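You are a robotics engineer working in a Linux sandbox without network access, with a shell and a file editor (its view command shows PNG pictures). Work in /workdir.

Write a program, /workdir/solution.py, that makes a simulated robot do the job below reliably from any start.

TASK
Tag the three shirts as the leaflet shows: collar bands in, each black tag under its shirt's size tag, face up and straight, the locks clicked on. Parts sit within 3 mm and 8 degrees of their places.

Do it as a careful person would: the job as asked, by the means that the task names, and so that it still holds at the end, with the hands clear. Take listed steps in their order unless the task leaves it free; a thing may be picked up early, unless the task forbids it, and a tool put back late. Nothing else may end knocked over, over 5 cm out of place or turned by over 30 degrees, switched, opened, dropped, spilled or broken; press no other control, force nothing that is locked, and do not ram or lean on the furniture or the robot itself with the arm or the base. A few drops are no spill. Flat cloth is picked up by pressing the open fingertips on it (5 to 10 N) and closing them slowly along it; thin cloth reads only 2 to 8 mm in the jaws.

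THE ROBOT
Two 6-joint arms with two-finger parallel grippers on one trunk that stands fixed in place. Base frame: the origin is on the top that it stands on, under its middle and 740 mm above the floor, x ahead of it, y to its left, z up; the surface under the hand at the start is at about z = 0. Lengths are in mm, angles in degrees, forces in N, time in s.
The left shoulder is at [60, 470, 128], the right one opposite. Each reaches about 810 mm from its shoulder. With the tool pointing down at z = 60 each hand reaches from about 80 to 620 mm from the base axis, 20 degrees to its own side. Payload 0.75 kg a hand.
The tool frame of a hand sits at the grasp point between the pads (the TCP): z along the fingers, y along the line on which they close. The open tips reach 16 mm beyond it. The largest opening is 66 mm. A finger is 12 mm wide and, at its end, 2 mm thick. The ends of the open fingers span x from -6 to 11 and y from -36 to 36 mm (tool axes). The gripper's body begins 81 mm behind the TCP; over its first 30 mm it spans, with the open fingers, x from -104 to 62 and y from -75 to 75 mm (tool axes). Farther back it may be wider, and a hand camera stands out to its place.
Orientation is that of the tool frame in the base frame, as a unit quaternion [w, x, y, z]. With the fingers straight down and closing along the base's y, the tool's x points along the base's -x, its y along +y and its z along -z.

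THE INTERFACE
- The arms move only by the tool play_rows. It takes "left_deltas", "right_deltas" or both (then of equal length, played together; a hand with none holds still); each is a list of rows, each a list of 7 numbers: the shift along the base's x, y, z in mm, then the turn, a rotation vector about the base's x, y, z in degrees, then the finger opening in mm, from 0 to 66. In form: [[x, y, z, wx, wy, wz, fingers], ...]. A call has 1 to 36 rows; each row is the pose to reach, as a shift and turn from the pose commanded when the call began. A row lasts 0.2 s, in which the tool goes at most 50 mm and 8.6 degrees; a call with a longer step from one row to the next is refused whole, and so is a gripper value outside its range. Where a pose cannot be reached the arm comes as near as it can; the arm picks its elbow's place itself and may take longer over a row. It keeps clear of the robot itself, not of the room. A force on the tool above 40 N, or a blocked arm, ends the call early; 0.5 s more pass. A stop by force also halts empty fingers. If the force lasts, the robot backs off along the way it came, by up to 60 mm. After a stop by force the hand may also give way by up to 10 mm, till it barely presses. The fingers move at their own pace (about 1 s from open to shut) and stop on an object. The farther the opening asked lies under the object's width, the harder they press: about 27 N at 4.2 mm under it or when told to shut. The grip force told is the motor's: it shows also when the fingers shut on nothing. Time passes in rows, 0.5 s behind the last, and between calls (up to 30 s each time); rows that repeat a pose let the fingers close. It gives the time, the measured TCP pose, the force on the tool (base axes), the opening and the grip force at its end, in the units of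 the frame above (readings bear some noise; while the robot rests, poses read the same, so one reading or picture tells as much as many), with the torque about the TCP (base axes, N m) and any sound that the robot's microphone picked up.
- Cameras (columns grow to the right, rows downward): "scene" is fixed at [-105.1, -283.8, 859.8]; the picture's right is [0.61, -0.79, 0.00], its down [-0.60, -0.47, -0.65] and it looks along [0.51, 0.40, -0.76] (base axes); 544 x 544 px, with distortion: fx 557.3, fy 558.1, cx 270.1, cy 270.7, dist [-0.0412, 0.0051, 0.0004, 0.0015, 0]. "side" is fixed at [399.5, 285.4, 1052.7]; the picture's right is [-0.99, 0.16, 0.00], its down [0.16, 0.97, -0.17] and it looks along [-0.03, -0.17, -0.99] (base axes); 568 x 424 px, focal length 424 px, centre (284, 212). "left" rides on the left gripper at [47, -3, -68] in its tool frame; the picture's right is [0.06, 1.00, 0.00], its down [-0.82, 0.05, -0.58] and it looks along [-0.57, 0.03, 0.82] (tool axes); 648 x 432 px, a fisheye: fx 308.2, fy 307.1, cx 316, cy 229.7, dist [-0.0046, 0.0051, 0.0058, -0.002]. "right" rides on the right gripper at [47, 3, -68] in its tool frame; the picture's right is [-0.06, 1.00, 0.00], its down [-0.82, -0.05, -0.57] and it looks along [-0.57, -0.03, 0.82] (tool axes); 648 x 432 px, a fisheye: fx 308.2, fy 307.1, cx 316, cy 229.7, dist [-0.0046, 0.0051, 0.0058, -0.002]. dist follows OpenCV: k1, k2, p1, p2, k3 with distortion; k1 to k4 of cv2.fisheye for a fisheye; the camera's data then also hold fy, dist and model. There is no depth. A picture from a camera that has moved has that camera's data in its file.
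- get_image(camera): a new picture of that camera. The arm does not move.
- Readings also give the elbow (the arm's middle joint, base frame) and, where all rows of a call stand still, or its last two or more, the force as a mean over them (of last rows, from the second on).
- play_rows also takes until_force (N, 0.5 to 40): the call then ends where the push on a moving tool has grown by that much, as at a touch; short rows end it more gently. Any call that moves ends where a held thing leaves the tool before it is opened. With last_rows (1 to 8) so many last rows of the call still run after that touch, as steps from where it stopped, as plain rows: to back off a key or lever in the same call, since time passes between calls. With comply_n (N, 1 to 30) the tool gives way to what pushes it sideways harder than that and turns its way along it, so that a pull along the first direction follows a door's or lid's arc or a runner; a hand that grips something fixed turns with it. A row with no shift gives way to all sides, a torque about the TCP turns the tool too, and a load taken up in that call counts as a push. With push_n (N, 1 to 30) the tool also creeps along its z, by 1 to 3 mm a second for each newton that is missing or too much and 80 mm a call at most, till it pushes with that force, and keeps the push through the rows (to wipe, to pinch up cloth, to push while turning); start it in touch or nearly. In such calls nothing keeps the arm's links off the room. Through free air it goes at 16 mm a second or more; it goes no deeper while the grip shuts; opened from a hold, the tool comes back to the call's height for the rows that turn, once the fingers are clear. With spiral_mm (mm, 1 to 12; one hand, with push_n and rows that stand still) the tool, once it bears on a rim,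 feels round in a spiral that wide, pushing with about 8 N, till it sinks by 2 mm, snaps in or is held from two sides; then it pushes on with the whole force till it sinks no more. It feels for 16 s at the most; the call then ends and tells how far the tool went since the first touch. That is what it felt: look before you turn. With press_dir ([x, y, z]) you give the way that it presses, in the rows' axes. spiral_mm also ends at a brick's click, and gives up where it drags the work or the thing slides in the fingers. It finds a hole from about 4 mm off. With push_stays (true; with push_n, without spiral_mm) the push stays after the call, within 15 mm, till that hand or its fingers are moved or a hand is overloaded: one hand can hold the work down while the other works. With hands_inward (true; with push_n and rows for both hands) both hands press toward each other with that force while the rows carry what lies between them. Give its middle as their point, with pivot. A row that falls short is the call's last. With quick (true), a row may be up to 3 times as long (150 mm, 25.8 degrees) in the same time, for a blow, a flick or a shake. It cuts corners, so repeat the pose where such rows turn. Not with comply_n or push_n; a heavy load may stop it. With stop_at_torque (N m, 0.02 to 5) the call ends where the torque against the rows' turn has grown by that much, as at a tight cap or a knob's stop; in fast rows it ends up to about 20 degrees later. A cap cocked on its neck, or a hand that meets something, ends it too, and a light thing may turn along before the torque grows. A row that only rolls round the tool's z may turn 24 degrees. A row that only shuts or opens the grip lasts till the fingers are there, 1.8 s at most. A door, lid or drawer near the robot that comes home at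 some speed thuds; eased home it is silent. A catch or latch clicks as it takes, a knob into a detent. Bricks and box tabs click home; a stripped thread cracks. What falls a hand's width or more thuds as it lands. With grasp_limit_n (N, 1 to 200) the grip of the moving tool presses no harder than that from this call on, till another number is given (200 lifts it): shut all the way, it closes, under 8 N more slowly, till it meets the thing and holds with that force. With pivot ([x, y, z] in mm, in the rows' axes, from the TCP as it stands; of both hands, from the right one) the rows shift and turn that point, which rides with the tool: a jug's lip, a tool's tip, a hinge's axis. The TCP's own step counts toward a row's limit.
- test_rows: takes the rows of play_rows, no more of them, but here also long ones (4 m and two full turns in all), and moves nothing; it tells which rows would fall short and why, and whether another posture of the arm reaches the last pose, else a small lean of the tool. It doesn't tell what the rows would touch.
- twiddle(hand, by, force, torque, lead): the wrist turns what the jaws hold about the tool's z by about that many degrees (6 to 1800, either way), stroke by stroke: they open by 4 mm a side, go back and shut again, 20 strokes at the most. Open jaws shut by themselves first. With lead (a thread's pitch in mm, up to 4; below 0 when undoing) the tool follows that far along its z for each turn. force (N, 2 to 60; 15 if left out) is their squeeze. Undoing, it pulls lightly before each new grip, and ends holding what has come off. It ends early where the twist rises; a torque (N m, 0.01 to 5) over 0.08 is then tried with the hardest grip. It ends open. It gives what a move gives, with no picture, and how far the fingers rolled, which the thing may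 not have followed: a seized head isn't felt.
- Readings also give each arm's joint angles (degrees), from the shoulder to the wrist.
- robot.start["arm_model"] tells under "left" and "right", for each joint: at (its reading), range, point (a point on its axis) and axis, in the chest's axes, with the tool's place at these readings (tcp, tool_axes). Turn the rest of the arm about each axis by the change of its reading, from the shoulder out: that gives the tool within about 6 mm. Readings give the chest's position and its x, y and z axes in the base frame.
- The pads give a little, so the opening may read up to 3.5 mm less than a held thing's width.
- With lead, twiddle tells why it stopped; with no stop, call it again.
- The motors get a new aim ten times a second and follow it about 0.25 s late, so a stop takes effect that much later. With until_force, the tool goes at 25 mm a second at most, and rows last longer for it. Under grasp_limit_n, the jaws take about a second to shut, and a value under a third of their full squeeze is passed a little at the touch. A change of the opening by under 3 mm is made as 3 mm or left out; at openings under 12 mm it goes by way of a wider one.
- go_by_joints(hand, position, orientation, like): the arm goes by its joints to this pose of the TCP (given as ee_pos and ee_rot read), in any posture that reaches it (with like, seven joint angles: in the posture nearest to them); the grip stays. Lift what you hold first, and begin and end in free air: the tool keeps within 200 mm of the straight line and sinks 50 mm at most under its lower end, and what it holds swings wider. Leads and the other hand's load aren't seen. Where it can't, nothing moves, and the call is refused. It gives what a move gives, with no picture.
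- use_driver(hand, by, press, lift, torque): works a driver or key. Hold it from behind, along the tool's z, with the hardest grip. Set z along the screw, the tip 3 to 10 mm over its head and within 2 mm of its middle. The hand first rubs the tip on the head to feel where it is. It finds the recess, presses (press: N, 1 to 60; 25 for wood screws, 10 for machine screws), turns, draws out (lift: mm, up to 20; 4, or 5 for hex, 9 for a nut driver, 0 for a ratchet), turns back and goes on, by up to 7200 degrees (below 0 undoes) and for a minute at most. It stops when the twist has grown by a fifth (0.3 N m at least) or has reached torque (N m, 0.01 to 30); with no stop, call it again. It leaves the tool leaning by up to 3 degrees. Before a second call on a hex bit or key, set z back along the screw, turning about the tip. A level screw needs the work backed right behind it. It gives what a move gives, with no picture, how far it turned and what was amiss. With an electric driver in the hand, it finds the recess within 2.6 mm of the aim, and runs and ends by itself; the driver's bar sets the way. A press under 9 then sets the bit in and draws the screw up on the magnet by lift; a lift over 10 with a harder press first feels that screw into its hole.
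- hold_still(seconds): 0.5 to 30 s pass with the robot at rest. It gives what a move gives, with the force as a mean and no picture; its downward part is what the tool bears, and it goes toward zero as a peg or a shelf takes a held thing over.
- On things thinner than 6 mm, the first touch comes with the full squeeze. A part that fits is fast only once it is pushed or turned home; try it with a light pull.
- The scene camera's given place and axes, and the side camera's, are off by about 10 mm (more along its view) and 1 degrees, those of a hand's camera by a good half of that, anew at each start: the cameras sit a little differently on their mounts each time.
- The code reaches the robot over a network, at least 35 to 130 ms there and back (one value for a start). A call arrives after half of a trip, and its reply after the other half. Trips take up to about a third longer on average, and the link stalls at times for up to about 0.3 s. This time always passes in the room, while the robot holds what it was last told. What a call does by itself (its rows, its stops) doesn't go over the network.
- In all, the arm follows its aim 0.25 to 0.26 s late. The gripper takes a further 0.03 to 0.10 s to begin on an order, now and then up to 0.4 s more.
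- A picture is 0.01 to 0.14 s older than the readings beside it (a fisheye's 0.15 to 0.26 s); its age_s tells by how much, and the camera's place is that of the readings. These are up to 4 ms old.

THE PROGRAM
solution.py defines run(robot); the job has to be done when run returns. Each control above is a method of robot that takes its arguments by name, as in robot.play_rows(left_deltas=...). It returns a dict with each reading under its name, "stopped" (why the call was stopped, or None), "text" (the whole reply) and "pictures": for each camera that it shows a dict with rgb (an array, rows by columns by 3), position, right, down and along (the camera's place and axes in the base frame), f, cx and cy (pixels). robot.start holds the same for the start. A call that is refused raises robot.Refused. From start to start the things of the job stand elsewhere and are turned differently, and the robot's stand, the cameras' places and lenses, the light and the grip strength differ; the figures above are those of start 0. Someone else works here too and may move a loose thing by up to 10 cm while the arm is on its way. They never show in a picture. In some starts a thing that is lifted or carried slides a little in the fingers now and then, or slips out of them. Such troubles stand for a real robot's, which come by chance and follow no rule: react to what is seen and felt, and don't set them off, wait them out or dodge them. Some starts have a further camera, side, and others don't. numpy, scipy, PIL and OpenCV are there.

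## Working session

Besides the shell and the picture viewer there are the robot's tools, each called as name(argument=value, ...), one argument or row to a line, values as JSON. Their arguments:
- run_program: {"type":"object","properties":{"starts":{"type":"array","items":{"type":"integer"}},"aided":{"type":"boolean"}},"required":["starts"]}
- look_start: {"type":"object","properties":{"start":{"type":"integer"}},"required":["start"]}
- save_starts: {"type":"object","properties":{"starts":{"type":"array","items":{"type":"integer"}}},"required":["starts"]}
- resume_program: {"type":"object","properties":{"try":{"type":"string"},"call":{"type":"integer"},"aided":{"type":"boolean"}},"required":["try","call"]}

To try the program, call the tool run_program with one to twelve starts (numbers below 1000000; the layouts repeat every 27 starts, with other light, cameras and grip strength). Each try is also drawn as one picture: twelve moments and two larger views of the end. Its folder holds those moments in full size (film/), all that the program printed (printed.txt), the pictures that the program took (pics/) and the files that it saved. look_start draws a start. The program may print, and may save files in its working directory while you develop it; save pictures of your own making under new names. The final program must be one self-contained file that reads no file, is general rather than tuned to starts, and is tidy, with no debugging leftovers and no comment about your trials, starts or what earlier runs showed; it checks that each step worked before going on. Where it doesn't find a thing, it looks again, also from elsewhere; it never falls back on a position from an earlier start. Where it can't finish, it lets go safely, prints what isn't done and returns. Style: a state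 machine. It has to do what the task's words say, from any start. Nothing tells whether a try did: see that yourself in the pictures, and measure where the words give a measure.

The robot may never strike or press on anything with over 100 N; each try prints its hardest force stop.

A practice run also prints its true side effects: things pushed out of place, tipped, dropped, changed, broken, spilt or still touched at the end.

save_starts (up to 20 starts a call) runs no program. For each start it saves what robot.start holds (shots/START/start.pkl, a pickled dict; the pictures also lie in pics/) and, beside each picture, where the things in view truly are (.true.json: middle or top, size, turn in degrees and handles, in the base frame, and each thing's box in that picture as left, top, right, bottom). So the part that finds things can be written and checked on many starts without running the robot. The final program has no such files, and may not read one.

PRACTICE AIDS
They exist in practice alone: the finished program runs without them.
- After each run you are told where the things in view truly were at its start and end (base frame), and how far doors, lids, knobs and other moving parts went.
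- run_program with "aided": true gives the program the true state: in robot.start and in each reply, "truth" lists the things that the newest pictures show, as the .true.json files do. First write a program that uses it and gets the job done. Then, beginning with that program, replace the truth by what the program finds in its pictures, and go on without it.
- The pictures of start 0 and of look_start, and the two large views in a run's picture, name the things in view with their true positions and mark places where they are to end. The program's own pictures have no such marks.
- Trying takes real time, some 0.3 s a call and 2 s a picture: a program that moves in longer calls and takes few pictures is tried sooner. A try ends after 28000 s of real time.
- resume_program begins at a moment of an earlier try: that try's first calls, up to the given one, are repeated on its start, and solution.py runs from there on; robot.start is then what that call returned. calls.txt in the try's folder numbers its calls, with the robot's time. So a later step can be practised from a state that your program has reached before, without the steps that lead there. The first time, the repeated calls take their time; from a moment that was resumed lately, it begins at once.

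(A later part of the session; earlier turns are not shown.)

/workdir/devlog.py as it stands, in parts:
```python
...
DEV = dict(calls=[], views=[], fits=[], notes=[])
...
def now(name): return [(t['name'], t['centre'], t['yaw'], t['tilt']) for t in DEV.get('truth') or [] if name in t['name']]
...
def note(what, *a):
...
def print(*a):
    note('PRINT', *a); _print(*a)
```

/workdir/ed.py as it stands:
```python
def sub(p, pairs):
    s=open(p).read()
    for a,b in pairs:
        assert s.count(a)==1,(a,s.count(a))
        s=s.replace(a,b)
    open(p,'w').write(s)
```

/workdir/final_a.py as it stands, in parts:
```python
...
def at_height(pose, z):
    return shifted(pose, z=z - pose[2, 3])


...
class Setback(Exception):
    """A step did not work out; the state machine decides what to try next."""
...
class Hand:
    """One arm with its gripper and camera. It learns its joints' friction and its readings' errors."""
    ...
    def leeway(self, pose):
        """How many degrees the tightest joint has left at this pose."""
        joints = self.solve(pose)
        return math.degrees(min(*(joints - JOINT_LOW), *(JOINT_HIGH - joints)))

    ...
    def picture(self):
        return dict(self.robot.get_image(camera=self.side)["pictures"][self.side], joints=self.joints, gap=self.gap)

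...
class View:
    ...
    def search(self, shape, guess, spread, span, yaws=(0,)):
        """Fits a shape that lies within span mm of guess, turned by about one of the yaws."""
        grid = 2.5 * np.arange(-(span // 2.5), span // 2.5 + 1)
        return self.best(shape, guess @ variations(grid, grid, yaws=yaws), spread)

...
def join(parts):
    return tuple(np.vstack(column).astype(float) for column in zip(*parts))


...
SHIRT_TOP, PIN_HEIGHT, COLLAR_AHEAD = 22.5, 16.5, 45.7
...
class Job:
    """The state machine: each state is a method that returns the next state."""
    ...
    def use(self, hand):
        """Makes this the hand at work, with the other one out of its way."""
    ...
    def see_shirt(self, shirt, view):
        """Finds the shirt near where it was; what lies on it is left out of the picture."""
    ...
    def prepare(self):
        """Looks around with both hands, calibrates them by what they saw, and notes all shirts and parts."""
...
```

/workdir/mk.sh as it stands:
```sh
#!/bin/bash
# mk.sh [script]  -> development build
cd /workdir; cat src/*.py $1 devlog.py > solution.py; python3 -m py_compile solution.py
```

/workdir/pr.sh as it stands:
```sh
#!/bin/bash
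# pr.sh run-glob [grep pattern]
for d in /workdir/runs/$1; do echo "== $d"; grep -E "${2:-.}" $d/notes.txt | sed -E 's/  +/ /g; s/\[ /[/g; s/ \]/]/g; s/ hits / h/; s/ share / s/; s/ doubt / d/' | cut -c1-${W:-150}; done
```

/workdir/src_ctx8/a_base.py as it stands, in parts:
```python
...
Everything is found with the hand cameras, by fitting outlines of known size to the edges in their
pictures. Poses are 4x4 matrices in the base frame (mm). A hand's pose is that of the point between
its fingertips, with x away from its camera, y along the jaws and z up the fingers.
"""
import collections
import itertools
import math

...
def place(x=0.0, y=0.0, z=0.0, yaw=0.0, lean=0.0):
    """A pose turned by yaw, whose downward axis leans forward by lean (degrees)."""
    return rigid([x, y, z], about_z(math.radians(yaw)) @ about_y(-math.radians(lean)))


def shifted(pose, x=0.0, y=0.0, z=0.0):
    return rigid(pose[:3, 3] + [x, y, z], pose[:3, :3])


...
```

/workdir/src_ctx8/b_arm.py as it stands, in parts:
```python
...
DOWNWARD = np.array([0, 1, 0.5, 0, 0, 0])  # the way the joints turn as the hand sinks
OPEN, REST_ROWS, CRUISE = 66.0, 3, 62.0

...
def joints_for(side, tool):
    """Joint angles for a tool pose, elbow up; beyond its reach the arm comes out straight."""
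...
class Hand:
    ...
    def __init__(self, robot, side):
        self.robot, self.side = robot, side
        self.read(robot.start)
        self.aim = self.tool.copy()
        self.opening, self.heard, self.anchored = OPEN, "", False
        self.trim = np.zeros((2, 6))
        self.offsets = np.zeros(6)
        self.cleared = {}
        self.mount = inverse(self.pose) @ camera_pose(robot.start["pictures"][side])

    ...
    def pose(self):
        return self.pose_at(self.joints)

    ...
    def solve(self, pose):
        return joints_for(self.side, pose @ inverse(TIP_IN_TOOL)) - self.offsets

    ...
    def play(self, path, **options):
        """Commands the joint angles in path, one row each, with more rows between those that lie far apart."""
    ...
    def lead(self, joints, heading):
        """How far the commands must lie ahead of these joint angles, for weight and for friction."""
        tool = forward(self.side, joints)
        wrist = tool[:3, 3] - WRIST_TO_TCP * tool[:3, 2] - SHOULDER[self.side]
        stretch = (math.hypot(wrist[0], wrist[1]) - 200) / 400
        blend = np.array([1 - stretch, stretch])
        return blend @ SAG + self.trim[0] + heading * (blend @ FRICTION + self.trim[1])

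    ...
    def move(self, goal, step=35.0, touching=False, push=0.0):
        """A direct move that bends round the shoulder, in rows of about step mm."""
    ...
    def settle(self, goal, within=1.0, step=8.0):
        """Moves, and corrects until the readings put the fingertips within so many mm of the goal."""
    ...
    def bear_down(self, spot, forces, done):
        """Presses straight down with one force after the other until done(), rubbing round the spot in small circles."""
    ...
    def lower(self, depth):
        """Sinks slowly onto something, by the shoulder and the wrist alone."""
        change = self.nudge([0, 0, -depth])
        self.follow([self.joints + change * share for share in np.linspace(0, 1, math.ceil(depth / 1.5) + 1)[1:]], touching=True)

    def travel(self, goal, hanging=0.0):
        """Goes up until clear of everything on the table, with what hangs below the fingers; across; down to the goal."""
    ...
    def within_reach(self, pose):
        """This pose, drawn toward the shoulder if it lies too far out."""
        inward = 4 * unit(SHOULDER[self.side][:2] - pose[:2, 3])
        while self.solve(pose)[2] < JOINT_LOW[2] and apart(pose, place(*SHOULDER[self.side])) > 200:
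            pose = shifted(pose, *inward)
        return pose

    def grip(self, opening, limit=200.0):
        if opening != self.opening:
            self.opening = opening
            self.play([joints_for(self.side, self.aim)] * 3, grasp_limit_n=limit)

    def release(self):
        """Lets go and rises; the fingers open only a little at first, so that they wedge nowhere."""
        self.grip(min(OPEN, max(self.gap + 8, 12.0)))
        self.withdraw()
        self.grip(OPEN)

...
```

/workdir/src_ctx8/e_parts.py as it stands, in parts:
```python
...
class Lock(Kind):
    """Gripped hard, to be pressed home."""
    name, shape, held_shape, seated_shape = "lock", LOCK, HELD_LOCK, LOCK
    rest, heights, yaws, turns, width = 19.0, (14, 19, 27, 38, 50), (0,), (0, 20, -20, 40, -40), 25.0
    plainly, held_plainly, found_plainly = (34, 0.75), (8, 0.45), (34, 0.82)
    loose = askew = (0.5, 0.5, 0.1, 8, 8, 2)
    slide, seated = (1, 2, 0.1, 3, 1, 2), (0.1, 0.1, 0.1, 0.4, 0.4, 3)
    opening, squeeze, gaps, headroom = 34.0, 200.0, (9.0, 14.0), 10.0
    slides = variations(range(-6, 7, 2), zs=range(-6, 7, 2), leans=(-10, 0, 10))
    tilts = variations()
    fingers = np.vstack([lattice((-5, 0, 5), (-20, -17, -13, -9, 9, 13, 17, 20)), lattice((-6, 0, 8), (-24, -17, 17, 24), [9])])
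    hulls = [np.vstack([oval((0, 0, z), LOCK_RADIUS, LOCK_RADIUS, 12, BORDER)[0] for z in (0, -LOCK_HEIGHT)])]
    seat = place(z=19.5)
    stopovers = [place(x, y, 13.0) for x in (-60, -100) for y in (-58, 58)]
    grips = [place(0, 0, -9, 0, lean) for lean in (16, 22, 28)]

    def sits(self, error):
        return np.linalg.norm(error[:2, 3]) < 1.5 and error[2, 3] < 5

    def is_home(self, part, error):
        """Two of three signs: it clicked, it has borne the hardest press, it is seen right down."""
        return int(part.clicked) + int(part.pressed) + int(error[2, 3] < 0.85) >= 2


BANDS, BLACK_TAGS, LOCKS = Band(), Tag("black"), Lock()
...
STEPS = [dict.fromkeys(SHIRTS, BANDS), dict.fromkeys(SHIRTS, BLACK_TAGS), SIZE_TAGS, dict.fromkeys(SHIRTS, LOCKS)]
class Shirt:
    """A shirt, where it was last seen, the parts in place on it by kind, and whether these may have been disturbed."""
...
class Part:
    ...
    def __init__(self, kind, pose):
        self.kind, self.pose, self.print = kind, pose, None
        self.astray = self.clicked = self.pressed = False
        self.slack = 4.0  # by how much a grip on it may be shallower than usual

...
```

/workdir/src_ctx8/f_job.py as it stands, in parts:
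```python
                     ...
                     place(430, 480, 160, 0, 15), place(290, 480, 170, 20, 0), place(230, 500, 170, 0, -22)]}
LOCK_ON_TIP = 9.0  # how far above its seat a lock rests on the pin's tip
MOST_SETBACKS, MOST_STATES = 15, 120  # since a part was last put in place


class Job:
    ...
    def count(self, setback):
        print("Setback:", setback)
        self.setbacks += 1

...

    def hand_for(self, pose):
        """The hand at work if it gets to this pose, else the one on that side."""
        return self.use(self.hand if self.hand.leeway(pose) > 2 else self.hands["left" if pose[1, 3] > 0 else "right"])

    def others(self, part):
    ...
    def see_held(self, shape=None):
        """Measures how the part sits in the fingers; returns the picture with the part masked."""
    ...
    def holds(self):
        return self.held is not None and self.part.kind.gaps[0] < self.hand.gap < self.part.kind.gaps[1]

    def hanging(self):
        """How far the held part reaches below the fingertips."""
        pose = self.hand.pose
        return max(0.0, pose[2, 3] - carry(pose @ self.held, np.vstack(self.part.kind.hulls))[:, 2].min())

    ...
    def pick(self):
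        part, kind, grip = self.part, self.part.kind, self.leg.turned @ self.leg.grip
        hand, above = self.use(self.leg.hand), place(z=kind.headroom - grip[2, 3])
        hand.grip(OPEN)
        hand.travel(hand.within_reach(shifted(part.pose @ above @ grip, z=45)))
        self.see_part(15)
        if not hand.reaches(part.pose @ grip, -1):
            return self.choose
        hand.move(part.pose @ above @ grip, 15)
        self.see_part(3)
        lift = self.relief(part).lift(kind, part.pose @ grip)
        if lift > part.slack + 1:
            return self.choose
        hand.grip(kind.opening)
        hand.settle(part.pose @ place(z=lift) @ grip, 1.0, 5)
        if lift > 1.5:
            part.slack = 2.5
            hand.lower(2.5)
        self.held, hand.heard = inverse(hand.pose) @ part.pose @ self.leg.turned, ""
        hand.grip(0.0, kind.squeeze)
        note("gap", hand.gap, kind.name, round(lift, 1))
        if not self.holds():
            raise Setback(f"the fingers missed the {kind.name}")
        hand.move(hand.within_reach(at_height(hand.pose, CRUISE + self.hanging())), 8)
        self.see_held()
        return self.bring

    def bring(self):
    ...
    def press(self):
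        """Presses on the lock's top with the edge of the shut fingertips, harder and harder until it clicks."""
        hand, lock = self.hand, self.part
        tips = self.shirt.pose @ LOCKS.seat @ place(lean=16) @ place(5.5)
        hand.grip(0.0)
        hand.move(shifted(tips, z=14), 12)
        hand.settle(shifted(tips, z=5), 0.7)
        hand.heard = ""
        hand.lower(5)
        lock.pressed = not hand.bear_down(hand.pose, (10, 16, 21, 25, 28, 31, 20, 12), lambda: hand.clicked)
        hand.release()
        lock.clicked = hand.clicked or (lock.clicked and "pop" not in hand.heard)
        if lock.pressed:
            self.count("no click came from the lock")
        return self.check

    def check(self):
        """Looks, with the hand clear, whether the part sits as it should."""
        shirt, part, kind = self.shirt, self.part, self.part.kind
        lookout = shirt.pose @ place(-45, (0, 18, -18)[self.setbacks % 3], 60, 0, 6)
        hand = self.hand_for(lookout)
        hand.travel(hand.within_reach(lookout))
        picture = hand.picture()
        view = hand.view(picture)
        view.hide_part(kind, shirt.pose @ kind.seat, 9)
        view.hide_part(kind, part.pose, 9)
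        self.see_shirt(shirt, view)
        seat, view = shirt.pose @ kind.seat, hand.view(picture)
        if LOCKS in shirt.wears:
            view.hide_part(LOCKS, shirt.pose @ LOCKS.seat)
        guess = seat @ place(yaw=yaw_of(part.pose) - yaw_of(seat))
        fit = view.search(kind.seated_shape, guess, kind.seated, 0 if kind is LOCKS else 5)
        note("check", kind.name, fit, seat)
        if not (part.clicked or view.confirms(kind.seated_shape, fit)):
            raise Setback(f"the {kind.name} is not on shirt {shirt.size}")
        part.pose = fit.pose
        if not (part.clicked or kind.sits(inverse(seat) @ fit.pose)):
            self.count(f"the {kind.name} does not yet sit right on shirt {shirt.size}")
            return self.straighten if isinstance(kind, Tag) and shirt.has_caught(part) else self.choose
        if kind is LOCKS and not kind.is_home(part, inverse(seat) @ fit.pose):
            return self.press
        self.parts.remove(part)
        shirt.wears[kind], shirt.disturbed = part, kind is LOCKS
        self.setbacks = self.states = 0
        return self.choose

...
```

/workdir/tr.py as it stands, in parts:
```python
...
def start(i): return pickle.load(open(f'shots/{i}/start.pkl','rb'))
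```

```bash
cd /workdir && python3 - <<'E'
from ed import sub
sub('src/a_base.py', [("import collections\n", "import collections\nimport contextlib\n")])
sub('src/b_arm.py', [
("""        self.opening, self.heard, self.anchored = OPEN, "", False
""", """        self.opening, self.squeeze, self.heard, self.anchored = OPEN, FULL_SQUEEZE, "", False
"""),
("OPEN, REST_ROWS, CRUISE = 66.0, 3, 62.0", "OPEN, FULL_SQUEEZE, REST_ROWS, CRUISE = 66.0, 200.0, 3, 62.0"),
("""    def grip(self, opening, limit=200.0):
        if opening != self.opening:
            self.opening = opening
            self.play([joints_for(self.side, self.aim)] * 3, grasp_limit_n=limit)
""", """    def grip(self, opening, squeeze=FULL_SQUEEZE):
        if (opening, squeeze) != (self.opening, self.squeeze):
            self.opening, self.squeeze = opening, squeeze
            self.play([joints_for(self.side, self.aim)] * 3, grasp_limit_n=squeeze)
"""),
])
sub('src/e_parts.py', [
("34.0, 200.0, (9.0, 14.0), 10.0", "34.0, FULL_SQUEEZE, (9.0, 14.0), 10.0"),
('''        """Two of three signs: it clicked, it has borne the hardest press, it is seen right down."""
        return int(part.clicked) + int(part.pressed) + int(error[2, 3] < 0.85) >= 2
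''', '''        """Two of three signs: it clicked, it has withstood a pull, it is seen right down."""
        return int(part.clicked) + int(part.withstood) + int(error[2, 3] < 0.85) >= 2
'''),
("""        self.astray = self.clicked = self.pressed = False
""", """        self.astray = self.clicked = self.withstood = False
        self.presses = 0
"""),
])
E
cat > e20.py <<'E'


def run(robot):
    robot.start['pictures'] = {s: robot.get_image(camera=s)['pictures'][s] for s in ('left', 'right')}
    job = Job(robot)
    for size, y in ((6, 287), (4, 74), (8, -139)):
        shirt = job.shirts[size] = Shirt(size)
        shirt.pose = place(313, y, SHIRT_TOP)
        shirt.wears = {step[size]: None for step in STEPS}
    job.prepare()
    shirt = job.shirts[8]
    hand = job.use(job.hands['right'])
    def look():
        hand.travel(hand.within_reach(shirt.pose @ place(-45, 0, 60, 0, 6)))
        job.see_shirt(shirt, hand.look())
        t = min(now('lock'), key=lambda t: math.dist(t[1][:2], shirt.pose[:2, 3]))
        return t[1][2], t[3]
    look()
    for k in range(24):
        variant = 'ABC'[k % 3]
        grip = shirt.pose @ LOCKS.seat @ place(0, 0, -8, 0, 16)
        hand.move(shifted(grip, z=22), 12)
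        hand.grip(34.0)
        hand.settle(grip, 1.0, 5)
        hand.heard = ''
        hand.grip(0.0)
        for up in (4, 8, 12, 16, 20, 24):
            hand.play([hand.solve(shifted(grip, z=up)) + hand.lead(hand.joints, -DOWNWARD)] * 3)
            if (hand.pose - grip)[2, 3] > 2.5: break
        hand.settle(shifted(grip, z=3), 1.0, 1.5)
        h0 = hand.heard
        hand.grip(34.0)
        hand.move(shifted(grip, z=25), 5)
        hand.grip(OPEN)
        before = look()
        if not 34 < before[0] < 39: print('lost', before); break
        tips = shirt.pose @ LOCKS.seat @ (place(lean=16) @ place(5.5) if variant == 'A' else place())
        hand.grip(5.0 if variant == 'C' else 0.0)
        hand.move(shifted(tips, z=14), 12)
        hand.settle(shifted(tips, z=5), 0.7)
        hand.heard = ""
        n = len(DEV['calls'])
        try:
            hand.lower(5)
            hand.bear_down(hand.pose, (10, 16, 21, 25, 28, 31, 20, 12), lambda: hand.clicked)
        except Setback as e: print(str(e)[:110])
        n = len(DEV['calls']) - n - 2
        hand.release()
        print(variant, repr(h0), before, n, repr(hand.heard), look())
E
./mk.sh e20.py
```

```text
(no output)
```

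resume_program(
  try="047_start211",
  call=457,
  aided=true,
)

```text
start 211: the program ran to its end; ended at 3096 s after 949 calls; force stops 0; side effects: none; picture: runs/053_start211/film.png
truly, at the start (base frame, mm): shirt board middle [277.0, 75.0, 20.0], turned -91.0 degrees; collar band middle [219.0, 474.0, 10.0], turned -84.0 degrees; black hang tag middle [479.0, 322.0, 14.0], turned -87.0 degrees; size six tag middle [496.0, 77.0, 14.0], turned -87.0 degrees; collar band middle [329.0, 479.0, 10.0], turned -90.0 degrees; black hang tag middle [489.0, 159.0, 14.0], turned -87.0 degrees; size four tag middle [508.0, -87.0, 14.0], turned -87.0 degrees; collar band middle [509.0, 430.0, 10.0], turned -119.0 degrees; black hang tag middle [499.0, -5.0, 14.0], turned -87.0 degrees; size eight tag middle [484.0, 241.0, 14.0], turned -87.0 degrees; tag lock middle [530.0, -165.0, 12.0], turned 93.0 degrees; tag lock middle [496.0, -209.0, 12.0], turned 93.0 degrees; tag lock middle [535.0, -249.0, 12.0], turned 93.0 degrees; guide bar middle [345.0, -660.0, 21.0], turned -90.0 degrees; red string cone middle [460.0, -660.0, 58.0], turned 90.0 degrees; white string cone middle [460.0, -748.0, 58.0], turned 90.0 degrees
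truly, at the end (base frame, mm): shirt board middle [275.0, 60.0, 20.0], turned -91.0 degrees; collar band middle [359.0, 57.0, 32.0], turned -92.0 degrees; black hang tag middle [279.0, 273.0, 25.0], turned -91.0 degrees; size six tag middle [286.0, 272.0, 25.0], turned -91.0 degrees; collar band middle [363.0, 271.0, 32.0], turned -91.0 degrees; black hang tag middle [274.0, 60.0, 25.0], turned -92.0 degrees; size four tag middle [282.0, 58.0, 25.0], turned -89.0 degrees; collar band middle [353.0, -154.0, 32.0], turned -92.0 degrees; black hang tag middle [270.0, -154.0, 25.0], turned -91.0 degrees; size eight tag middle [273.0, -154.0, 25.0], turned -91.0 degrees; tag lock middle [317.0, 272.0, 35.0], turned 92.0 degrees; tag lock middle [312.0, 59.0, 35.0], turned 115.0 degrees; tag lock middle [307.0, -154.0, 35.0], turned 111.0 degrees; thumb nut middle [250.0, -425.0, 7.0], turned 90.0 degrees; thumb nut middle [310.0, -425.0, 7.0], turned 90.0 degrees; eyelet middle [370.0, -425.0, 8.0], turned 90.0 degrees
A '' (37.0, 0) 8 '' (35.0, 1)
B '' (37.0, 0) 3 'snap' (35.0, 0)
C '' (35.0, 0) 8 '' (35.0, 0)
A '' (35.0, 0) 8 '' (35.0, 0)
B '' (35.0, 0) 8 '' (35.0, 0)
C '' (35.0, 0) 8 '' (35.0, 0)
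A '' (35.0, 0) 8 '' (35.0, 0)
B '' (35.0, 0) 8 '' (35.0, 0)
C '' (35.0, 0) 8 '' (35.0, 0)
A '' (35.0, 0) 8 '' (35.0, 0)
B '' (35.0, 0) 8 '' (35.0, 0)
C '' (35.0, 0) 8 '' (35.0, 0)
A '' (35.0, 0) 8 '' (35.0, 0)
B '' (35.0, 0) 8 '' (35.0, 0)
C '' (35.0, 0) 8 '' (35.0, 0)
A '' (35.0, 0) 8 '' (35.0, 0)
B '' (35.0, 0) 8 '' (35.0, 0)
C '' (35.0, 0) 8 '' (35.0, 0)
A '' (35.0, 0) 8 '' (35.0, 0)
B '' (35.0, 0) 8 '' (35.0, 0)
C '' (35.0, 0) 8 '' (35.0, 0)
A '' (35.0, 0) 8 '' (35.0, 0)
B '' (35.0, 0) 8 '' (35.0, 0)
C '' (35.0, 0) 8 '' (35.0, 0)
```

```bash
cd /workdir; cat skip.py; for r in 028_start7 029_start7 031_start7; do echo "== $r"; awk '/def press/,/return self.check/' runs/$r/solution.py; done; W=140 ./pr.sh '053*' 'bear' | head -13
```

```text
_seek = Job.seek
def seek(self):
    part, shirt = self.part, self.leg.shirt
    names = dict(collar='band', black='black', size='size', lock='lock')
    _seek(self); self.setbacks = 0
    if any(math.dist(t[1][:2], self.lost[:2, 3]) < 110 and t[3] < 1 and t[1][2] in (10, 12) for t in now(names[part.kind.name.split()[0]])): return self.survey
    next(s for s in [shirt, *self.shirts.values()] if part.kind not in s.wears and any(step[s.size] is part.kind for step in STEPS)).wears.append(part.kind)
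    return self.choose
Job.seek = seek
== 028_start7
    def press(self):
        """Presses on the lock's top with the shut fingers until it clicks."""
        hand, leg = self.leg.hand, self.leg
        tips = shifted(leg.shirt.pose @ leg.spot @ rigid([0, 0, 0], leg.grip[:3, :3]) @ place(3.5), z=1.5)
        hand.grip(0.0)
        hand.move(shifted(tips, z=12), 12)
        hand.settle(shifted(tips, z=3), 1.0)
        hand.heard = ""
        try:
            for depth in np.arange(0, 42, 2.5):
                hand.move(shifted(tips, z=-depth), 50, pressing=True)
                note("press", depth, inverse(tips) @ hand.pose, hand.force, hand.heard)
                if "snap" in hand.heard or hand.force[2] > 34:
                    break
        finally:
            self.part.clicked = "snap" in hand.heard
        hand.move(hand.pose, pressing=True)
        hand.withdraw()
        hand.grip(OPEN)
        if not self.part.clicked:
            raise Setback("the lock did not click")
        return self.check
== 029_start7
    def press(self):
        """Presses on the lock's top with the shut fingers until it clicks."""
        hand, leg = self.leg.hand, self.leg
        tips = shifted(leg.shirt.pose @ leg.spot @ rigid([0, 0, 0], leg.grip[:3, :3]) @ place(5.5), z=1.5)
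        hand.grip(0.0)
        hand.move(shifted(tips, z=12), 12)
        hand.settle(shifted(tips, z=3), 1.0)
        hand.heard = ""
        try:
            hand.move(shifted(tips, z=-1), 1.5)
            for force in (*range(4, 35, 3), 0):
                hand.bear_down(tips, 0 if "snap" in hand.heard else force)
                note("press", force, inverse(tips) @ hand.pose, hand.force, hand.heard)
                if "snap" in hand.heard:
                    hand.bear_down(tips, 0)
                    break
        finally:
            self.part.clicked = "snap" in hand.heard
        hand.withdraw()
        hand.grip(OPEN)
        if not self.part.clicked:
            raise Setback("the lock did not click")
        return self.check
== 031_start7
    def press(self):
        """Presses on the lock's top with the edge of the shut fingertips until it clicks."""
        hand, leg = self.leg.hand, self.leg
        tips = leg.shirt.pose @ leg.spot @ rigid([0, 0, 0], leg.grip[:3, :3]) @ place(5.5)
        hand.grip(0.0)
        hand.move(shifted(tips, z=14), 12)
        hand.settle(shifted(tips, z=5), 0.7)
        hand.heard = ""
        hand.lower(5)
        self.part.clicked = hand.bear_down(hand.pose, (*range(8, 33, 4), 20, 12, 20, 12, 28), lambda: "snap" in hand.heard)
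        hand.withdraw()
        hand.grip(OPEN)
        if not self.part.clicked:
            raise Setback("the lock did not click")
        return self.check
== /workdir/runs/053_start211
c51 v27 bear 10 [0.34 0.42 -0.32] [-3.9 -6.7 12.2] 
c52 v27 bear 16 [-0.44 0.17 -0.59] [-6.7 -8.7 14.8] 
c53 v27 bear 21 [-1.17 1.34 -1.6] [-3.4 -3.1 22.6] 
c54 v27 bear 25 [-1.16 1.33 -1.53] [-1.5 4.4 25.7] 
c55 v27 bear 28 [-1.22 1.31 -1.55] [-2.9 -1.5 26.5] 
c56 v27 bear 31 [-1.21 1.3 -1.58] [-4.6 -1.7 26.8] 
c57 v27 bear 20 [-1.24 1.31 -1.51] [-4.9 0.9 17.9] 
c58 v27 bear 12 [-1.27 1.04 -1.53] [-4.4 7.4 18.] 
c82 v29 bear 10 [0.12 0.05 -0.23] [1. 1.9 15.9] 
c83 v29 bear 16 [0.22 0.13 -0.43] [0. 0.6 19.1] 
c84 v29 bear 21 [-0.11 -0.63 -0.96] [2.2 3. 24.7] snap
c120 v31 bear 10 [0.58 -1.01 -1.83] [-1.9 -3.5 11.7] 
```

```bash
cd /workdir && python3 - <<'E'
from ed import sub
sub('src/f_job.py', [
('''    def hand_for(self, pose):
        """The hand at work if it gets to this pose, else the one on that side."""
        return self.use(self.hand if self.hand.leeway(pose) > 2 else self.hands["left" if pose[1, 3] > 0 else "right"])
''', '''    def hand_for(self, pose, nearest=False):
        """The hand at work if it gets to this pose and need not be the nearest, else the one on that side."""
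        keep = not nearest and self.hand.leeway(pose) > 2
        return self.use(self.hand if keep else self.hands["left" if pose[1, 3] > 0 else "right"])
'''),
('''        hand.grip(0.0, kind.squeeze)
        note("gap", hand.gap, kind.name, round(lift, 1))
        if not self.holds():
            raise Setback(f"the fingers missed the {kind.name}")
        hand.move(hand.within_reach(at_height(hand.pose, CRUISE + self.hanging())), 8)
        self.see_held()
        return self.bring
''', '''        hand.grip(0.0, LIGHT_PINCH if part.presses else kind.squeeze)
        note("gap", hand.gap, kind.name, round(lift, 1))
        if not self.holds():
            raise Setback(f"the fingers missed the {kind.name}")
        return self.tug if part.presses else self.lift

    def tug(self):
        """Pulls lightly on a lock that gave no click: the fingers slip off a fast one, a loose one is set on anew."""
        hand, lock = self.hand, self.part
        with contextlib.suppress(Setback):
            hand.move(shifted(hand.pose, z=20), 2, touching=True)
        lock.presses, lock.clicked, lock.withstood = 0, hand.clicked, not self.holds()
        note("tug", hand.gap, hand.heard, hand.reply["stopped"])
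        if lock.withstood or lock.clicked:
            self.held = None
            hand.release()
            return self.check
        hand.grip(0.0, LOCKS.squeeze)
        return self.lift

    def lift(self):
        self.hand.move(self.hand.within_reach(at_height(self.hand.pose, CRUISE + self.hanging())), 8)
        self.see_held()
        return self.bring
'''),
('''        """Presses on the lock's top with the edge of the shut fingertips, harder and harder until it clicks."""
        hand, lock = self.hand, self.part
        tips = self.shirt.pose @ LOCKS.seat @ place(lean=16) @ place(5.5)
        hand.grip(0.0)
        hand.move(shifted(tips, z=14), 12)
        hand.settle(shifted(tips, z=5), 0.7)
        hand.heard = ""
        hand.lower(5)
        lock.pressed = not hand.bear_down(hand.pose, (10, 16, 21, 25, 28, 31, 20, 12), lambda: hand.clicked)
        hand.release()
        lock.clicked = hand.clicked or (lock.clicked and "pop" not in hand.heard)
        if lock.pressed:
            self.count("no click came from the lock")
        return self.check
''', '''        """Presses with both fingertips flat on the lock's top, which keeps it upright, harder and harder until it clicks."""
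        hand, lock, tips = self.hand, self.part, self.shirt.pose @ LOCKS.seat
        lock.presses += 1
        hand.grip(PRESS_GAP)
        hand.move(shifted(tips, z=14), 12)
        hand.settle(shifted(tips, z=5), 0.7)
        hand.heard = ""
        try:
            hand.lower(5)
            hand.bear_down(hand.pose, (10, 16, 21, 25, 28, 31, 20, 12), lambda: hand.clicked)
            hand.release()
        finally:
            lock.clicked |= hand.clicked
        if not hand.clicked:
            self.count("no click came from the lock")
        return self.check
'''),
("        hand = self.hand_for(lookout)\n        hand.travel(hand.within_reach(lookout))\n        picture = hand.picture()\n",
 "        hand = self.hand_for(lookout, nearest=kind is LOCKS and not part.clicked)\n        hand.travel(hand.within_reach(lookout))\n        picture = hand.picture()\n"),
("            return self.press\n", "            return self.press if part.presses < 2 else self.choose\n"),
("MOST_SETBACKS, MOST_STATES", "MOST_SETBACKS, MOST_STATES") if False else
("LOCK_ON_TIP = 9.0  # how far above its seat a lock rests on the pin's tip\n",
 "LOCK_ON_TIP = 9.0  # how far above its seat a lock rests on the pin's tip\nLIGHT_PINCH, PRESS_GAP = 2.0, 5.0\n"),
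])
E
cat > e21.py <<'E'


del STEPS[:3]
_bear = Hand.bear_down
def _weak(self, spot, forces, done):
    return _bear(self, spot, (5,) if isinstance(forces, range) else forces, done)
Hand.bear_down = _weak
E
./mk.sh e21.py
```

```text
(no output)
```

run_program(
  starts=[211,7,8,10,144,147,108],
  aided=true,
)

```text
start 211: the program ran to its end; ended at 399 s after 181 calls; force stops 0; side effects: none; picture: runs/054_start211/film.png
truly, at the start (base frame, mm): shirt board middle [277.0, 75.0, 20.0], turned -91.0 degrees; collar band middle [219.0, 474.0, 10.0], turned -84.0 degrees; black hang tag middle [479.0, 322.0, 14.0], turned -87.0 degrees; size six tag middle [496.0, 77.0, 14.0], turned -87.0 degrees; collar band middle [329.0, 479.0, 10.0], turned -90.0 degrees; black hang tag middle [489.0, 159.0, 14.0], turned -87.0 degrees; size four tag middle [508.0, -87.0, 14.0], turned -87.0 degrees; collar band middle [509.0, 430.0, 10.0], turned -119.0 degrees; black hang tag middle [499.0, -5.0, 14.0], turned -87.0 degrees; size eight tag middle [484.0, 241.0, 14.0], turned -87.0 degrees; tag lock middle [530.0, -165.0, 12.0], turned 93.0 degrees; tag lock middle [496.0, -209.0, 12.0], turned 93.0 degrees; tag lock middle [535.0, -249.0, 12.0], turned 93.0 degrees; guide bar middle [345.0, -660.0, 21.0], turned -90.0 degrees; red string cone middle [460.0, -660.0, 58.0], turned 90.0 degrees; white string cone middle [460.0, -748.0, 58.0], turned 90.0 degrees
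truly, at the end (base frame, mm): shirt board middle [276.0, 75.0, 20.0], turned -91.0 degrees; collar band middle [219.0, 474.0, 10.0], turned -84.0 degrees; black hang tag middle [479.0, 322.0, 14.0], turned -87.0 degrees; size six tag middle [496.0, 77.0, 14.0], turned -87.0 degrees; collar band middle [329.0, 479.0, 10.0], turned -90.0 degrees; black hang tag middle [489.0, 159.0, 14.0], turned -87.0 degrees; size four tag middle [507.0, -87.0, 14.0], turned -87.0 degrees; collar band middle [509.0, 430.0, 10.0], turned -119.0 degrees; black hang tag middle [499.0, -5.0, 14.0], turned -87.0 degrees; size eight tag middle [484.0, 240.0, 14.0], turned -87.0 degrees; tag lock middle [316.0, 288.0, 35.0], turned 92.0 degrees; tag lock middle [313.0, 75.0, 35.0], turned 113.0 degrees; tag lock middle [311.0, -138.0, 35.0], turned 92.0 degrees; thumb nut middle [310.0, -425.0, 7.0], turned 90.0 degrees; thumb nut middle [250.0, -425.0, 7.0], turned 90.0 degrees; eyelet middle [370.0, -425.0, 8.0], turned 90.0 degrees
Shirt 6 is tagged.
Shirt 4 is tagged.
Shirt 8 is tagged.

start 7: the program ran to its end; ended at 350 s after 165 calls; force stops 0; side effects: none; picture: runs/054_start7/film.png
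truly, at the start (base frame, mm): shirt board middle [267.0, 82.0, 20.0], turned -95.0 degrees; collar band middle [230.0, 497.0, 10.0], turned -106.0 degrees; black hang tag middle [488.0, 364.0, 14.0], turned -89.0 degrees; size six tag middle [492.0, 118.0, 14.0], turned -89.0 degrees; collar band middle [311.0, 468.0, 10.0], turned -94.0 degrees; black hang tag middle [489.0, 200.0, 14.0], turned -89.0 degrees; size four tag middle [495.0, -46.0, 14.0], turned -89.0 degrees; collar band middle [417.0, 478.0, 10.0], turned -63.0 degrees; black hang tag middle [491.0, 36.0, 14.0], turned -89.0 degrees; size eight tag middle [489.0, 282.0, 14.0], turned -89.0 degrees; tag lock middle [513.0, -126.0, 12.0], turned 91.0 degrees; tag lock middle [477.0, -169.0, 12.0], turned 91.0 degrees; tag lock middle [514.0, -210.0, 12.0], turned 91.0 degrees; tag rack middle [493.0, 84.0, 7.0], turned -89.0 degrees; thumb nut middle [310.0, -425.0, 7.0], turned 90.0 degrees; eyelet middle [370.0, -425.0, 8.0], turned 90.0 degrees
truly, at the end (base frame, mm): shirt board middle [267.0, 82.0, 20.0], turned -95.0 degrees; collar band middle [230.0, 497.0, 10.0], turned -106.0 degrees; black hang tag middle [488.0, 364.0, 14.0], turned -89.0 degrees; size six tag middle [492.0, 118.0, 14.0], turned -89.0 degrees; collar band middle [311.0, 468.0, 10.0], turned -94.0 degrees; black hang tag middle [489.0, 200.0, 14.0], turned -89.0 degrees; size four tag middle [496.0, -46.0, 14.0], turned -89.0 degrees; collar band middle [417.0, 478.0, 10.0], turned -63.0 degrees; black hang tag middle [491.0, 36.0, 14.0], turned -89.0 degrees; size eight tag middle [489.0, 282.0, 14.0], turned -89.0 degrees; tag lock middle [323.0, 291.0, 35.0], turned 78.0 degrees; tag lock middle [304.0, 78.0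, 35.0], turned 126.0 degrees; tag lock middle [286.0, -134.0, 35.0], turned 90.0 degrees; thumb nut middle [310.0, -425.0, 7.0], turned 90.0 degrees; thumb nut middle [250.0, -425.0, 7.0], turned 90.0 degrees; eyelet middle [370.0, -425.0, 8.0], turned 90.0 degrees
Shirt 6 is tagged.
Shirt 4 is tagged.
Shirt 8 is tagged.

start 8: the program ran to its end; ended at 376 s after 176 calls; force stops 0; side effects: none; picture: runs/054_start8/film.png
truly, at the start (base frame, mm): shirt board middle [290.0, 27.0, 20.0], turned -93.0 degrees; collar band middle [193.0, 462.0, 10.0], turned -105.0 degrees; black hang tag middle [518.0, 396.0, 14.0], turned -92.0 degrees; size six tag middle [512.0, 150.0, 14.0], turned -92.0 degrees; collar band middle [315.0, 428.0, 10.0], turned -114.0 degrees; black hang tag middle [513.0, 232.0, 14.0], turned -92.0 degrees; size four tag middle [509.0, -14.0, 14.0], turned -92.0 degrees; collar band middle [401.0, 480.0, 10.0], turned -84.0 degrees; black hang tag middle [507.0, 68.0, 14.0], turned -92.0 degrees; size eight tag middle [515.0, 314.0, 14.0], turned -92.0 degrees; tag lock middle [523.0, -94.0, 12.0], turned 88.0 degrees; tag lock middle [486.0, -135.0, 12.0], turned 88.0 degrees; tag lock middle [521.0, -178.0, 12.0], turned 88.0 degrees; tag rack middle [512.0, 116.0, 7.0], turned -92.0 degrees; tagging leaflet middle [689.0, 152.0, 133.0], turned -89.0 degrees; thumb nut middle [310.0, -425.0, 7.0], turned 90.0 degrees
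truly, at the end (base frame, mm): shirt board middle [290.0, 27.0, 20.0], turned -93.0 degrees; collar band middle [193.0, 462.0, 10.0], turned -105.0 degrees; black hang tag middle [518.0, 396.0, 14.0], turned -92.0 degrees; size six tag middle [512.0, 150.0, 14.0], turned -92.0 degrees; collar band middle [315.0, 428.0, 10.0], turned -114.0 degrees; black hang tag middle [513.0, 232.0, 14.0], turned -92.0 degrees; size four tag middle [509.0, -14.0, 14.0], turned -92.0 degrees; collar band middle [401.0, 480.0, 10.0], turned -84.0 degrees; black hang tag middle [508.0, 68.0, 14.0], turned -92.0 degrees; size eight tag middle [515.0, 314.0, 14.0], turned -92.0 degrees; tag lock middle [339.0, 238.0, 35.0], turned 64.0 degrees; tag lock middle [327.0, 25.0, 35.0], turned 88.0 degrees; tag lock middle [314.0, -187.0, 35.0], turned 90.0 degrees; thumb nut middle [310.0, -425.0, 7.0], turned 90.0 degrees; thumb nut middle [250.0, -425.0, 7.0], turned 90.0 degrees; eyelet middle [370.0, -425.0, 8.0], turned 90.0 degrees
Shirt 6 is tagged.
Shirt 4 is tagged.
Shirt 8 is tagged.

start 10: the program ran to its end; ended at 373 s after 177 calls; force stops 0; side effects: none; picture: runs/054_start10/film.png
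truly, at the start (base frame, mm): shirt board middle [259.0, 51.0, 20.0], turned -86.0 degrees; collar band middle [206.0, 444.0, 10.0], turned -105.0 degrees; black hang tag middle [473.0, 354.0, 14.0], turned -89.0 degrees; size six tag middle [480.0, 108.0, 14.0], turned -89.0 degrees; collar band middle [325.0, 471.0, 10.0], turned -98.0 degrees; black hang tag middle [476.0, 190.0, 14.0], turned -89.0 degrees; size four tag middle [486.0, -56.0, 14.0], turned -89.0 degrees; collar band middle [466.0, 467.0, 10.0], turned -81.0 degrees; black hang tag middle [480.0, 26.0, 14.0], turned -89.0 degrees; size eight tag middle [475.0, 272.0, 14.0], turned -89.0 degrees; tag lock middle [505.0, -135.0, 12.0], turned 91.0 degrees; tag lock middle [469.0, -178.0, 12.0], turned 91.0 degrees; tag lock middle [506.0, -219.0, 12.0], turned 91.0 degrees; tag rack middle [482.0, 74.0, 7.0], turned -89.0 degrees; tagging leaflet middle [682.0, 136.0, 133.0], turned -88.0 degrees; thumb nut middle [310.0, -425.0, 7.0], turned 90.0 degrees
truly, at the end (base frame, mm): shirt board middle [259.0, 51.0, 20.0], turned -86.0 degrees; collar band middle [206.0, 444.0, 10.0], turned -105.0 degrees; black hang tag middle [473.0, 354.0, 14.0], turned -89.0 degrees; size six tag middle [480.0, 108.0, 14.0], turned -89.0 degrees; collar band middle [325.0, 471.0, 10.0], turned -98.0 degrees; black hang tag middle [476.0, 190.0, 14.0], turned -89.0 degrees; size four tag middle [486.0, -56.0, 14.0], turned -89.0 degrees; collar band middle [466.0, 467.0, 10.0], turned -81.0 degrees; black hang tag middle [480.0, 26.0, 14.0], turned -89.0 degrees; size eight tag middle [475.0, 272.0, 14.0], turned -89.0 degrees; tag lock middle [282.0, 266.0, 35.0], turned 117.0 degrees; tag lock middle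 [296.0, 54.0, 35.0], turned 98.0 degrees; tag lock middle [309.0, -159.0, 35.0], turned 102.0 degrees; thumb nut middle [310.0, -425.0, 7.0], turned 90.0 degrees; thumb nut middle [250.0, -425.0, 7.0], turned 90.0 degrees; eyelet middle [370.0, -425.0, 8.0], turned 90.0 degrees
Shirt 6 is tagged.
Shirt 4 is tagged.
Shirt 8 is tagged.

start 144: the program ran to its end; ended at 385 s after 180 calls; force stops 0; side effects: none; picture: runs/054_start144/film.png
truly, at the start (base frame, mm): shirt board middle [265.0, 51.0, 20.0], turned -88.0 degrees; collar band middle [196.0, 497.0, 10.0], turned -90.0 degrees; black hang tag middle [487.0, 374.0, 14.0], turned -90.0 degrees; size six tag middle [490.0, 128.0, 14.0], turned -90.0 degrees; collar band middle [293.0, 480.0, 10.0], turned -99.0 degrees; black hang tag middle [488.0, 210.0, 14.0], turned -90.0 degrees; size four tag middle [493.0, -36.0, 14.0], turned -90.0 degrees; collar band middle [374.0, 439.0, 10.0], turned -93.0 degrees; black hang tag middle [489.0, 46.0, 14.0], turned -90.0 degrees; size eight tag middle [487.0, 292.0, 14.0], turned -90.0 degrees; tag lock middle [511.0, -116.0, 12.0], turned 90.0 degrees; tag lock middle [475.0, -158.0, 12.0], turned 90.0 degrees; tag lock middle [511.0, -200.0, 12.0], turned 90.0 degrees; tag rack middle [492.0, 94.0, 7.0], turned -90.0 degrees; tagging leaflet middle [674.0, 41.0, 133.0], turned -92.0 degrees; eyelet middle [370.0, -425.0, 8.0], turned 90.0 degrees
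truly, at the end (base frame, mm): shirt board middle [265.0, 51.0, 20.0], turned -88.0 degrees; collar band middle [196.0, 497.0, 10.0], turned -90.0 degrees; black hang tag middle [487.0, 374.0, 14.0], turned -90.0 degrees; size six tag middle [490.0, 128.0, 14.0], turned -90.0 degrees; collar band middle [293.0, 480.0, 10.0], turned -99.0 degrees; black hang tag middle [488.0, 210.0, 14.0], turned -90.0 degrees; size four tag middle [493.0, -36.0, 14.0], turned -90.0 degrees; collar band middle [374.0, 439.0, 10.0], turned -93.0 degrees; black hang tag middle [489.0, 46.0, 14.0], turned -90.0 degrees; size eight tag middle [487.0, 292.0, 14.0], turned -90.0 degrees; tag lock middle [295.0, 265.0, 35.0], turned 87.0 degrees; tag lock middle [302.0, 52.0, 35.0], turned 98.0 degrees; tag lock middle [309.0, -161.0, 35.0], turned 98.0 degrees; thumb nut middle [310.0, -425.0, 7.0], turned 90.0 degrees; thumb nut middle [250.0, -425.0, 7.0], turned 90.0 degrees; eyelet middle [370.0, -425.0, 8.0], turned 90.0 degrees
Shirt 6 is tagged.
Shirt 4 is tagged.
Shirt 8 is tagged.

start 147: the program ran to its end; ended at 353 s after 168 calls; force stops 0; side effects: none; picture: runs/054_start147/film.png
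truly, at the start (base frame, mm): shirt board middle [307.0, 54.0, 20.0], turned -89.0 degrees; collar band middle [196.0, 462.0, 10.0], turned -67.0 degrees; black hang tag middle [503.0, 469.0, 14.0], turned -89.0 degrees; size six tag middle [509.0, 224.0, 14.0], turned -89.0 degrees; collar band middle [317.0, 500.0, 10.0], turned -106.0 degrees; black hang tag middle [506.0, 306.0, 14.0], turned -89.0 degrees; size four tag middle [514.0, 60.0, 14.0], turned -89.0 degrees; collar band middle [399.0, 477.0, 10.0], turned -89.0 degrees; black hang tag middle [508.0, 142.0, 14.0], turned -89.0 degrees; size eight tag middle [504.0, 388.0, 14.0], turned -89.0 degrees; tag lock middle [532.0, -20.0, 12.0], turned 91.0 degrees; tag lock middle [497.0, -63.0, 12.0], turned 91.0 degrees; tag lock middle [534.0, -104.0, 12.0], turned 91.0 degrees; tag rack middle [511.0, 190.0, 7.0], turned -89.0 degrees; tagging leaflet middle [678.0, 45.0, 133.0], turned -89.0 degrees; eyelet middle [370.0, -425.0, 8.0], turned 90.0 degrees
truly, at the end (base frame, mm): shirt board middle [306.0, 53.0, 20.0], turned -89.0 degrees; collar band middle [196.0, 462.0, 10.0], turned -67.0 degrees; black hang tag middle [503.0, 469.0, 14.0], turned -89.0 degrees; size six tag middle [509.0, 223.0, 14.0], turned -89.0 degrees; collar band middle [317.0, 500.0, 10.0], turned -106.0 degrees; black hang tag middle [506.0, 305.0, 14.0], turned -89.0 degrees; size four tag middle [514.0, 59.0, 14.0], turned -89.0 degrees; collar band middle [399.0, 477.0, 10.0], turned -89.0 degrees; black hang tag middle [508.0, 141.0, 14.0], turned -89.0 degrees; size eight tag middle [504.0, 387.0, 14.0], turned -89.0 degrees; tag lock middle [341.0, 267.0, 35.0], turned 126.0 degrees; tag lock middle [343.0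, 54.0, 35.0], turned 113.0 degrees; tag lock middle [346.0, -159.0, 35.0], turned 93.0 degrees; thumb nut middle [310.0, -425.0, 7.0], turned 90.0 degrees; thumb nut middle [250.0, -425.0, 7.0], turned 90.0 degrees; eyelet middle [370.0, -425.0, 8.0], turned 90.0 degrees
Shirt 6 is tagged.
Shirt 4 is tagged.
Shirt 8 is tagged.

start 108: the program ran to its end; ended at 394 s after 182 calls; force stops 0; side effects: none; picture: runs/054_start108/film.png
truly, at the start (base frame, mm): shirt board middle [294.0, 43.0, 20.0], turned -92.0 degrees; collar band middle [208.0, 466.0, 10.0], turned -82.0 degrees; black hang tag middle [505.0, 344.0, 14.0], turned -91.0 degrees; size six tag middle [502.0, 98.0, 14.0], turned -91.0 degrees; collar band middle [288.0, 494.0, 10.0], turned -81.0 degrees; black hang tag middle [502.0, 180.0, 14.0], turned -91.0 degrees; size four tag middle [501.0, -66.0, 14.0], turned -91.0 degrees; collar band middle [481.0, 470.0, 10.0], turned -94.0 degrees; black hang tag middle [498.0, 16.0, 14.0], turned -91.0 degrees; size eight tag middle [503.0, 262.0, 14.0], turned -91.0 degrees; tag lock middle [516.0, -146.0, 12.0], turned 89.0 degrees; tag lock middle [479.0, -187.0, 12.0], turned 89.0 degrees; tag lock middle [514.0, -230.0, 12.0], turned 89.0 degrees; tag rack middle [502.0, 64.0, 7.0], turned -91.0 degrees; tagging leaflet middle [666.0, -9.0, 133.0], turned -90.0 degrees; eyelet middle [370.0, -425.0, 8.0], turned 90.0 degrees
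truly, at the end (base frame, mm): shirt board middle [294.0, 43.0, 20.0], turned -92.0 degrees; collar band middle [208.0, 466.0, 10.0], turned -82.0 degrees; black hang tag middle [505.0, 344.0, 14.0], turned -91.0 degrees; size six tag middle [502.0, 98.0, 14.0], turned -91.0 degrees; collar band middle [288.0, 494.0, 10.0], turned -81.0 degrees; black hang tag middle [502.0, 180.0, 14.0], turned -91.0 degrees; size four tag middle [501.0, -66.0, 14.0], turned -91.0 degrees; collar band middle [481.0, 470.0, 10.0], turned -94.0 degrees; black hang tag middle [498.0, 16.0, 14.0], turned -91.0 degrees; size eight tag middle [503.0, 262.0, 14.0], turned -91.0 degrees; tag lock middle [340.0, 254.0, 35.0], turned 62.0 degrees; tag lock middle [331.0, 41.0, 35.0], turned 78.0 degrees; tag lock middle [322.0, -172.0, 35.0], turned 87.0 degrees; thumb nut middle [310.0, -425.0, 7.0], turned 90.0 degrees; thumb nut middle [250.0, -425.0, 7.0], turned 90.0 degrees; eyelet middle [370.0, -425.0, 8.0], turned 90.0 degrees
Shirt 6 is tagged.
Shirt 4 is tagged.
Shirt 8 is tagged.
```

```bash
cd /workdir && cat > locks.py <<'E'
import glob,re,sys
for f in sorted(glob.glob(f'runs/{sys.argv[1]}/notes.txt')):
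    L=[re.sub(r'\s+',' ',l) for l in open(f) if re.search(r' (bear|cap|check lock|tug) ',l)]
    s=''
    for l in L:
        w=l.split()
        if w[2]=='cap': s+='\n'+f.split('/')[1]
        elif w[2]=='tug': s+=' TUG('+' '.join(w[3:6])+')'
        elif w[2]=='bear':
            v=re.findall(r'\[([^\]]*)\]',l); p=list(map(float,v[0].split())); s+=f" {w[3]}:{(p[0]**2+p[1]**2)**.5:.1f},{p[2]:.1f}/{float(v[1].split()[2]):.0f}"+('S' if 'snap' in l else '')
        elif w[2]=='check':
            m=re.search(r', ([\d.]+)\], [-\d.]+, (\d+)\)',l); v=re.findall(r'\[([^\]]*)\]',l)[0].split()
            s+=f" CHK({v[2]};{','.join(m.groups()) if m else ''})"
    print(s,end='')
print()
E
python3 locks.py '054*'
```

```text
054_start10 5:0.4,0.2/0 CHK(1.6;37.0,0) 10:0.3,-0.2/14 16:0.4,-0.3/18 21:0.1,-0.5/24 25:0.2,-1.3/24S CHK(0.4;35.0,0)
054_start10
054_start10 5:0.8,-0.6/11 CHK(1.5;37.0,0) 10:0.5,-1.6/13 16:0.2,-1.7/19 21:0.4,-2.7/22S CHK(0.2;35.0,0)
054_start10 5:0.2,-0.0/6 CHK(1.8;37.0,0) 10:0.1,-0.3/12 16:0.1,-0.4/18 21:0.3,-1.6/18S CHK(0.3;35.0,0)
054_start108 5:0.8,-0.5/5 CHK(1.4;37.0,0) 10:0.3,-0.2/13 16:0.2,-0.4/16 21:0.3,-1.2/20S CHK(0.4;35.0,0)
054_start108 5:1.0,1.3/5 CHK(1.4;37.0,0) 10:0.5,-1.4/11S CHK(0.3;35.0,0)
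054_start108 5:1.0,-0.0/8 CHK(1.7;37.0,0) 10:0.0,-0.1/16 16:0.0,-0.1/20 21:0.0,-0.2/22 25:0.4,-1.0/24S CHK(0.3;35.0,0)
054_start144 5:0.7,0.2/2 CHK(1.5;37.0,0) 10:0.5,-0.2/13 16:0.4,-0.3/18 21:0.4,-1.3/20S CHK(0.3;35.0,0)
054_start144 5:0.7,-0.1/11 CHK(1.1;37.0,0) 10:0.7,-0.3/12 16:0.6,-1.2/14S CHK(0.2;35.0,0)
054_start144 5:0.4,0.2/8 CHK(1.7;37.0,0) 10:0.2,-0.5/14 16:0.3,-0.6/18 21:0.4,-0.6/20 25:0.5,-1.6/25S CHK(0.2;35.0,0)
054_start147 5:0.9,0.1/7 CHK(1.4;37.0,0) 10:0.2,-0.1/14 16:0.2,-0.2/18 21:0.2,-1.0/20S CHK(0.4;35.0,0)
054_start147 5:1.5,-0.6/14 CHK(1.6;37.0,0) 10:0.1,-0.2/11 16:0.5,-1.1/19S CHK(0.1;35.0,0)
054_start147 5:0.6,0.6/8 CHK(1.;37.0,0) 10:0.3,-1.2/9S CHK(0.3;35.0,0)
054_start211 5:0.8,-0.3/5 CHK(1.4;37.0,0) 10:0.1,-0.1/10 16:0.3,-0.1/15 21:0.2,-1.2/18S CHK(0.5;35.0,0)
054_start211 3:0.9,-0.7/4 5:1.3,-0.7/10 CHK(1.6;37.0,0) 10:0.0,-0.0/12 16:0.3,-1.1/18S CHK(0.2;35.0,0)
054_start211 5:0.8,0.2/2 CHK(1.;37.0,0) 10:0.2,-0.1/16 16:0.2,-0.2/20 21:0.3,-0.3/22 25:0.5,-1.1/25S CHK(0.1;35.0,0)
054_start7 5:0.5,-0.2/5 CHK(1.6;37.0,0) 10:0.4,-0.2/12 16:0.2,-0.2/18 21:0.1,-1.3/20S CHK(0.4;35.0,0)
054_start7 5:1.2,-0.3/6 CHK(1.4;37.0,0) 10:0.1,-0.3/14 16:0.1,-0.3/18 21:0.4,-1.1/22S CHK(0.2;35.0,0)
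054_start7 5:1.9,-0.5/7 CHK(2.;37.0,0) 10:0.4,-1.0/15S CHK(0.5;35.0,0)
054_start8 5:1.0,-0.8/2 CHK(1.7;37.0,0) 10:0.2,-0.2/17 16:0.2,-0.4/19 21:0.1,-1.3/20S CHK(0.5;35.0,0)
054_start8 5:1.6,-0.9/8 CHK(1.6;37.0,0) 10:0.6,-1.2/17S CHK(0.5;35.0,0)
054_start8 5:1.3,-0.8/8 CHK(1.5;37.0,0) 10:0.1,-0.1/17 16:0.6,-1.1/21S CHK(0.2;35.0,0)
```

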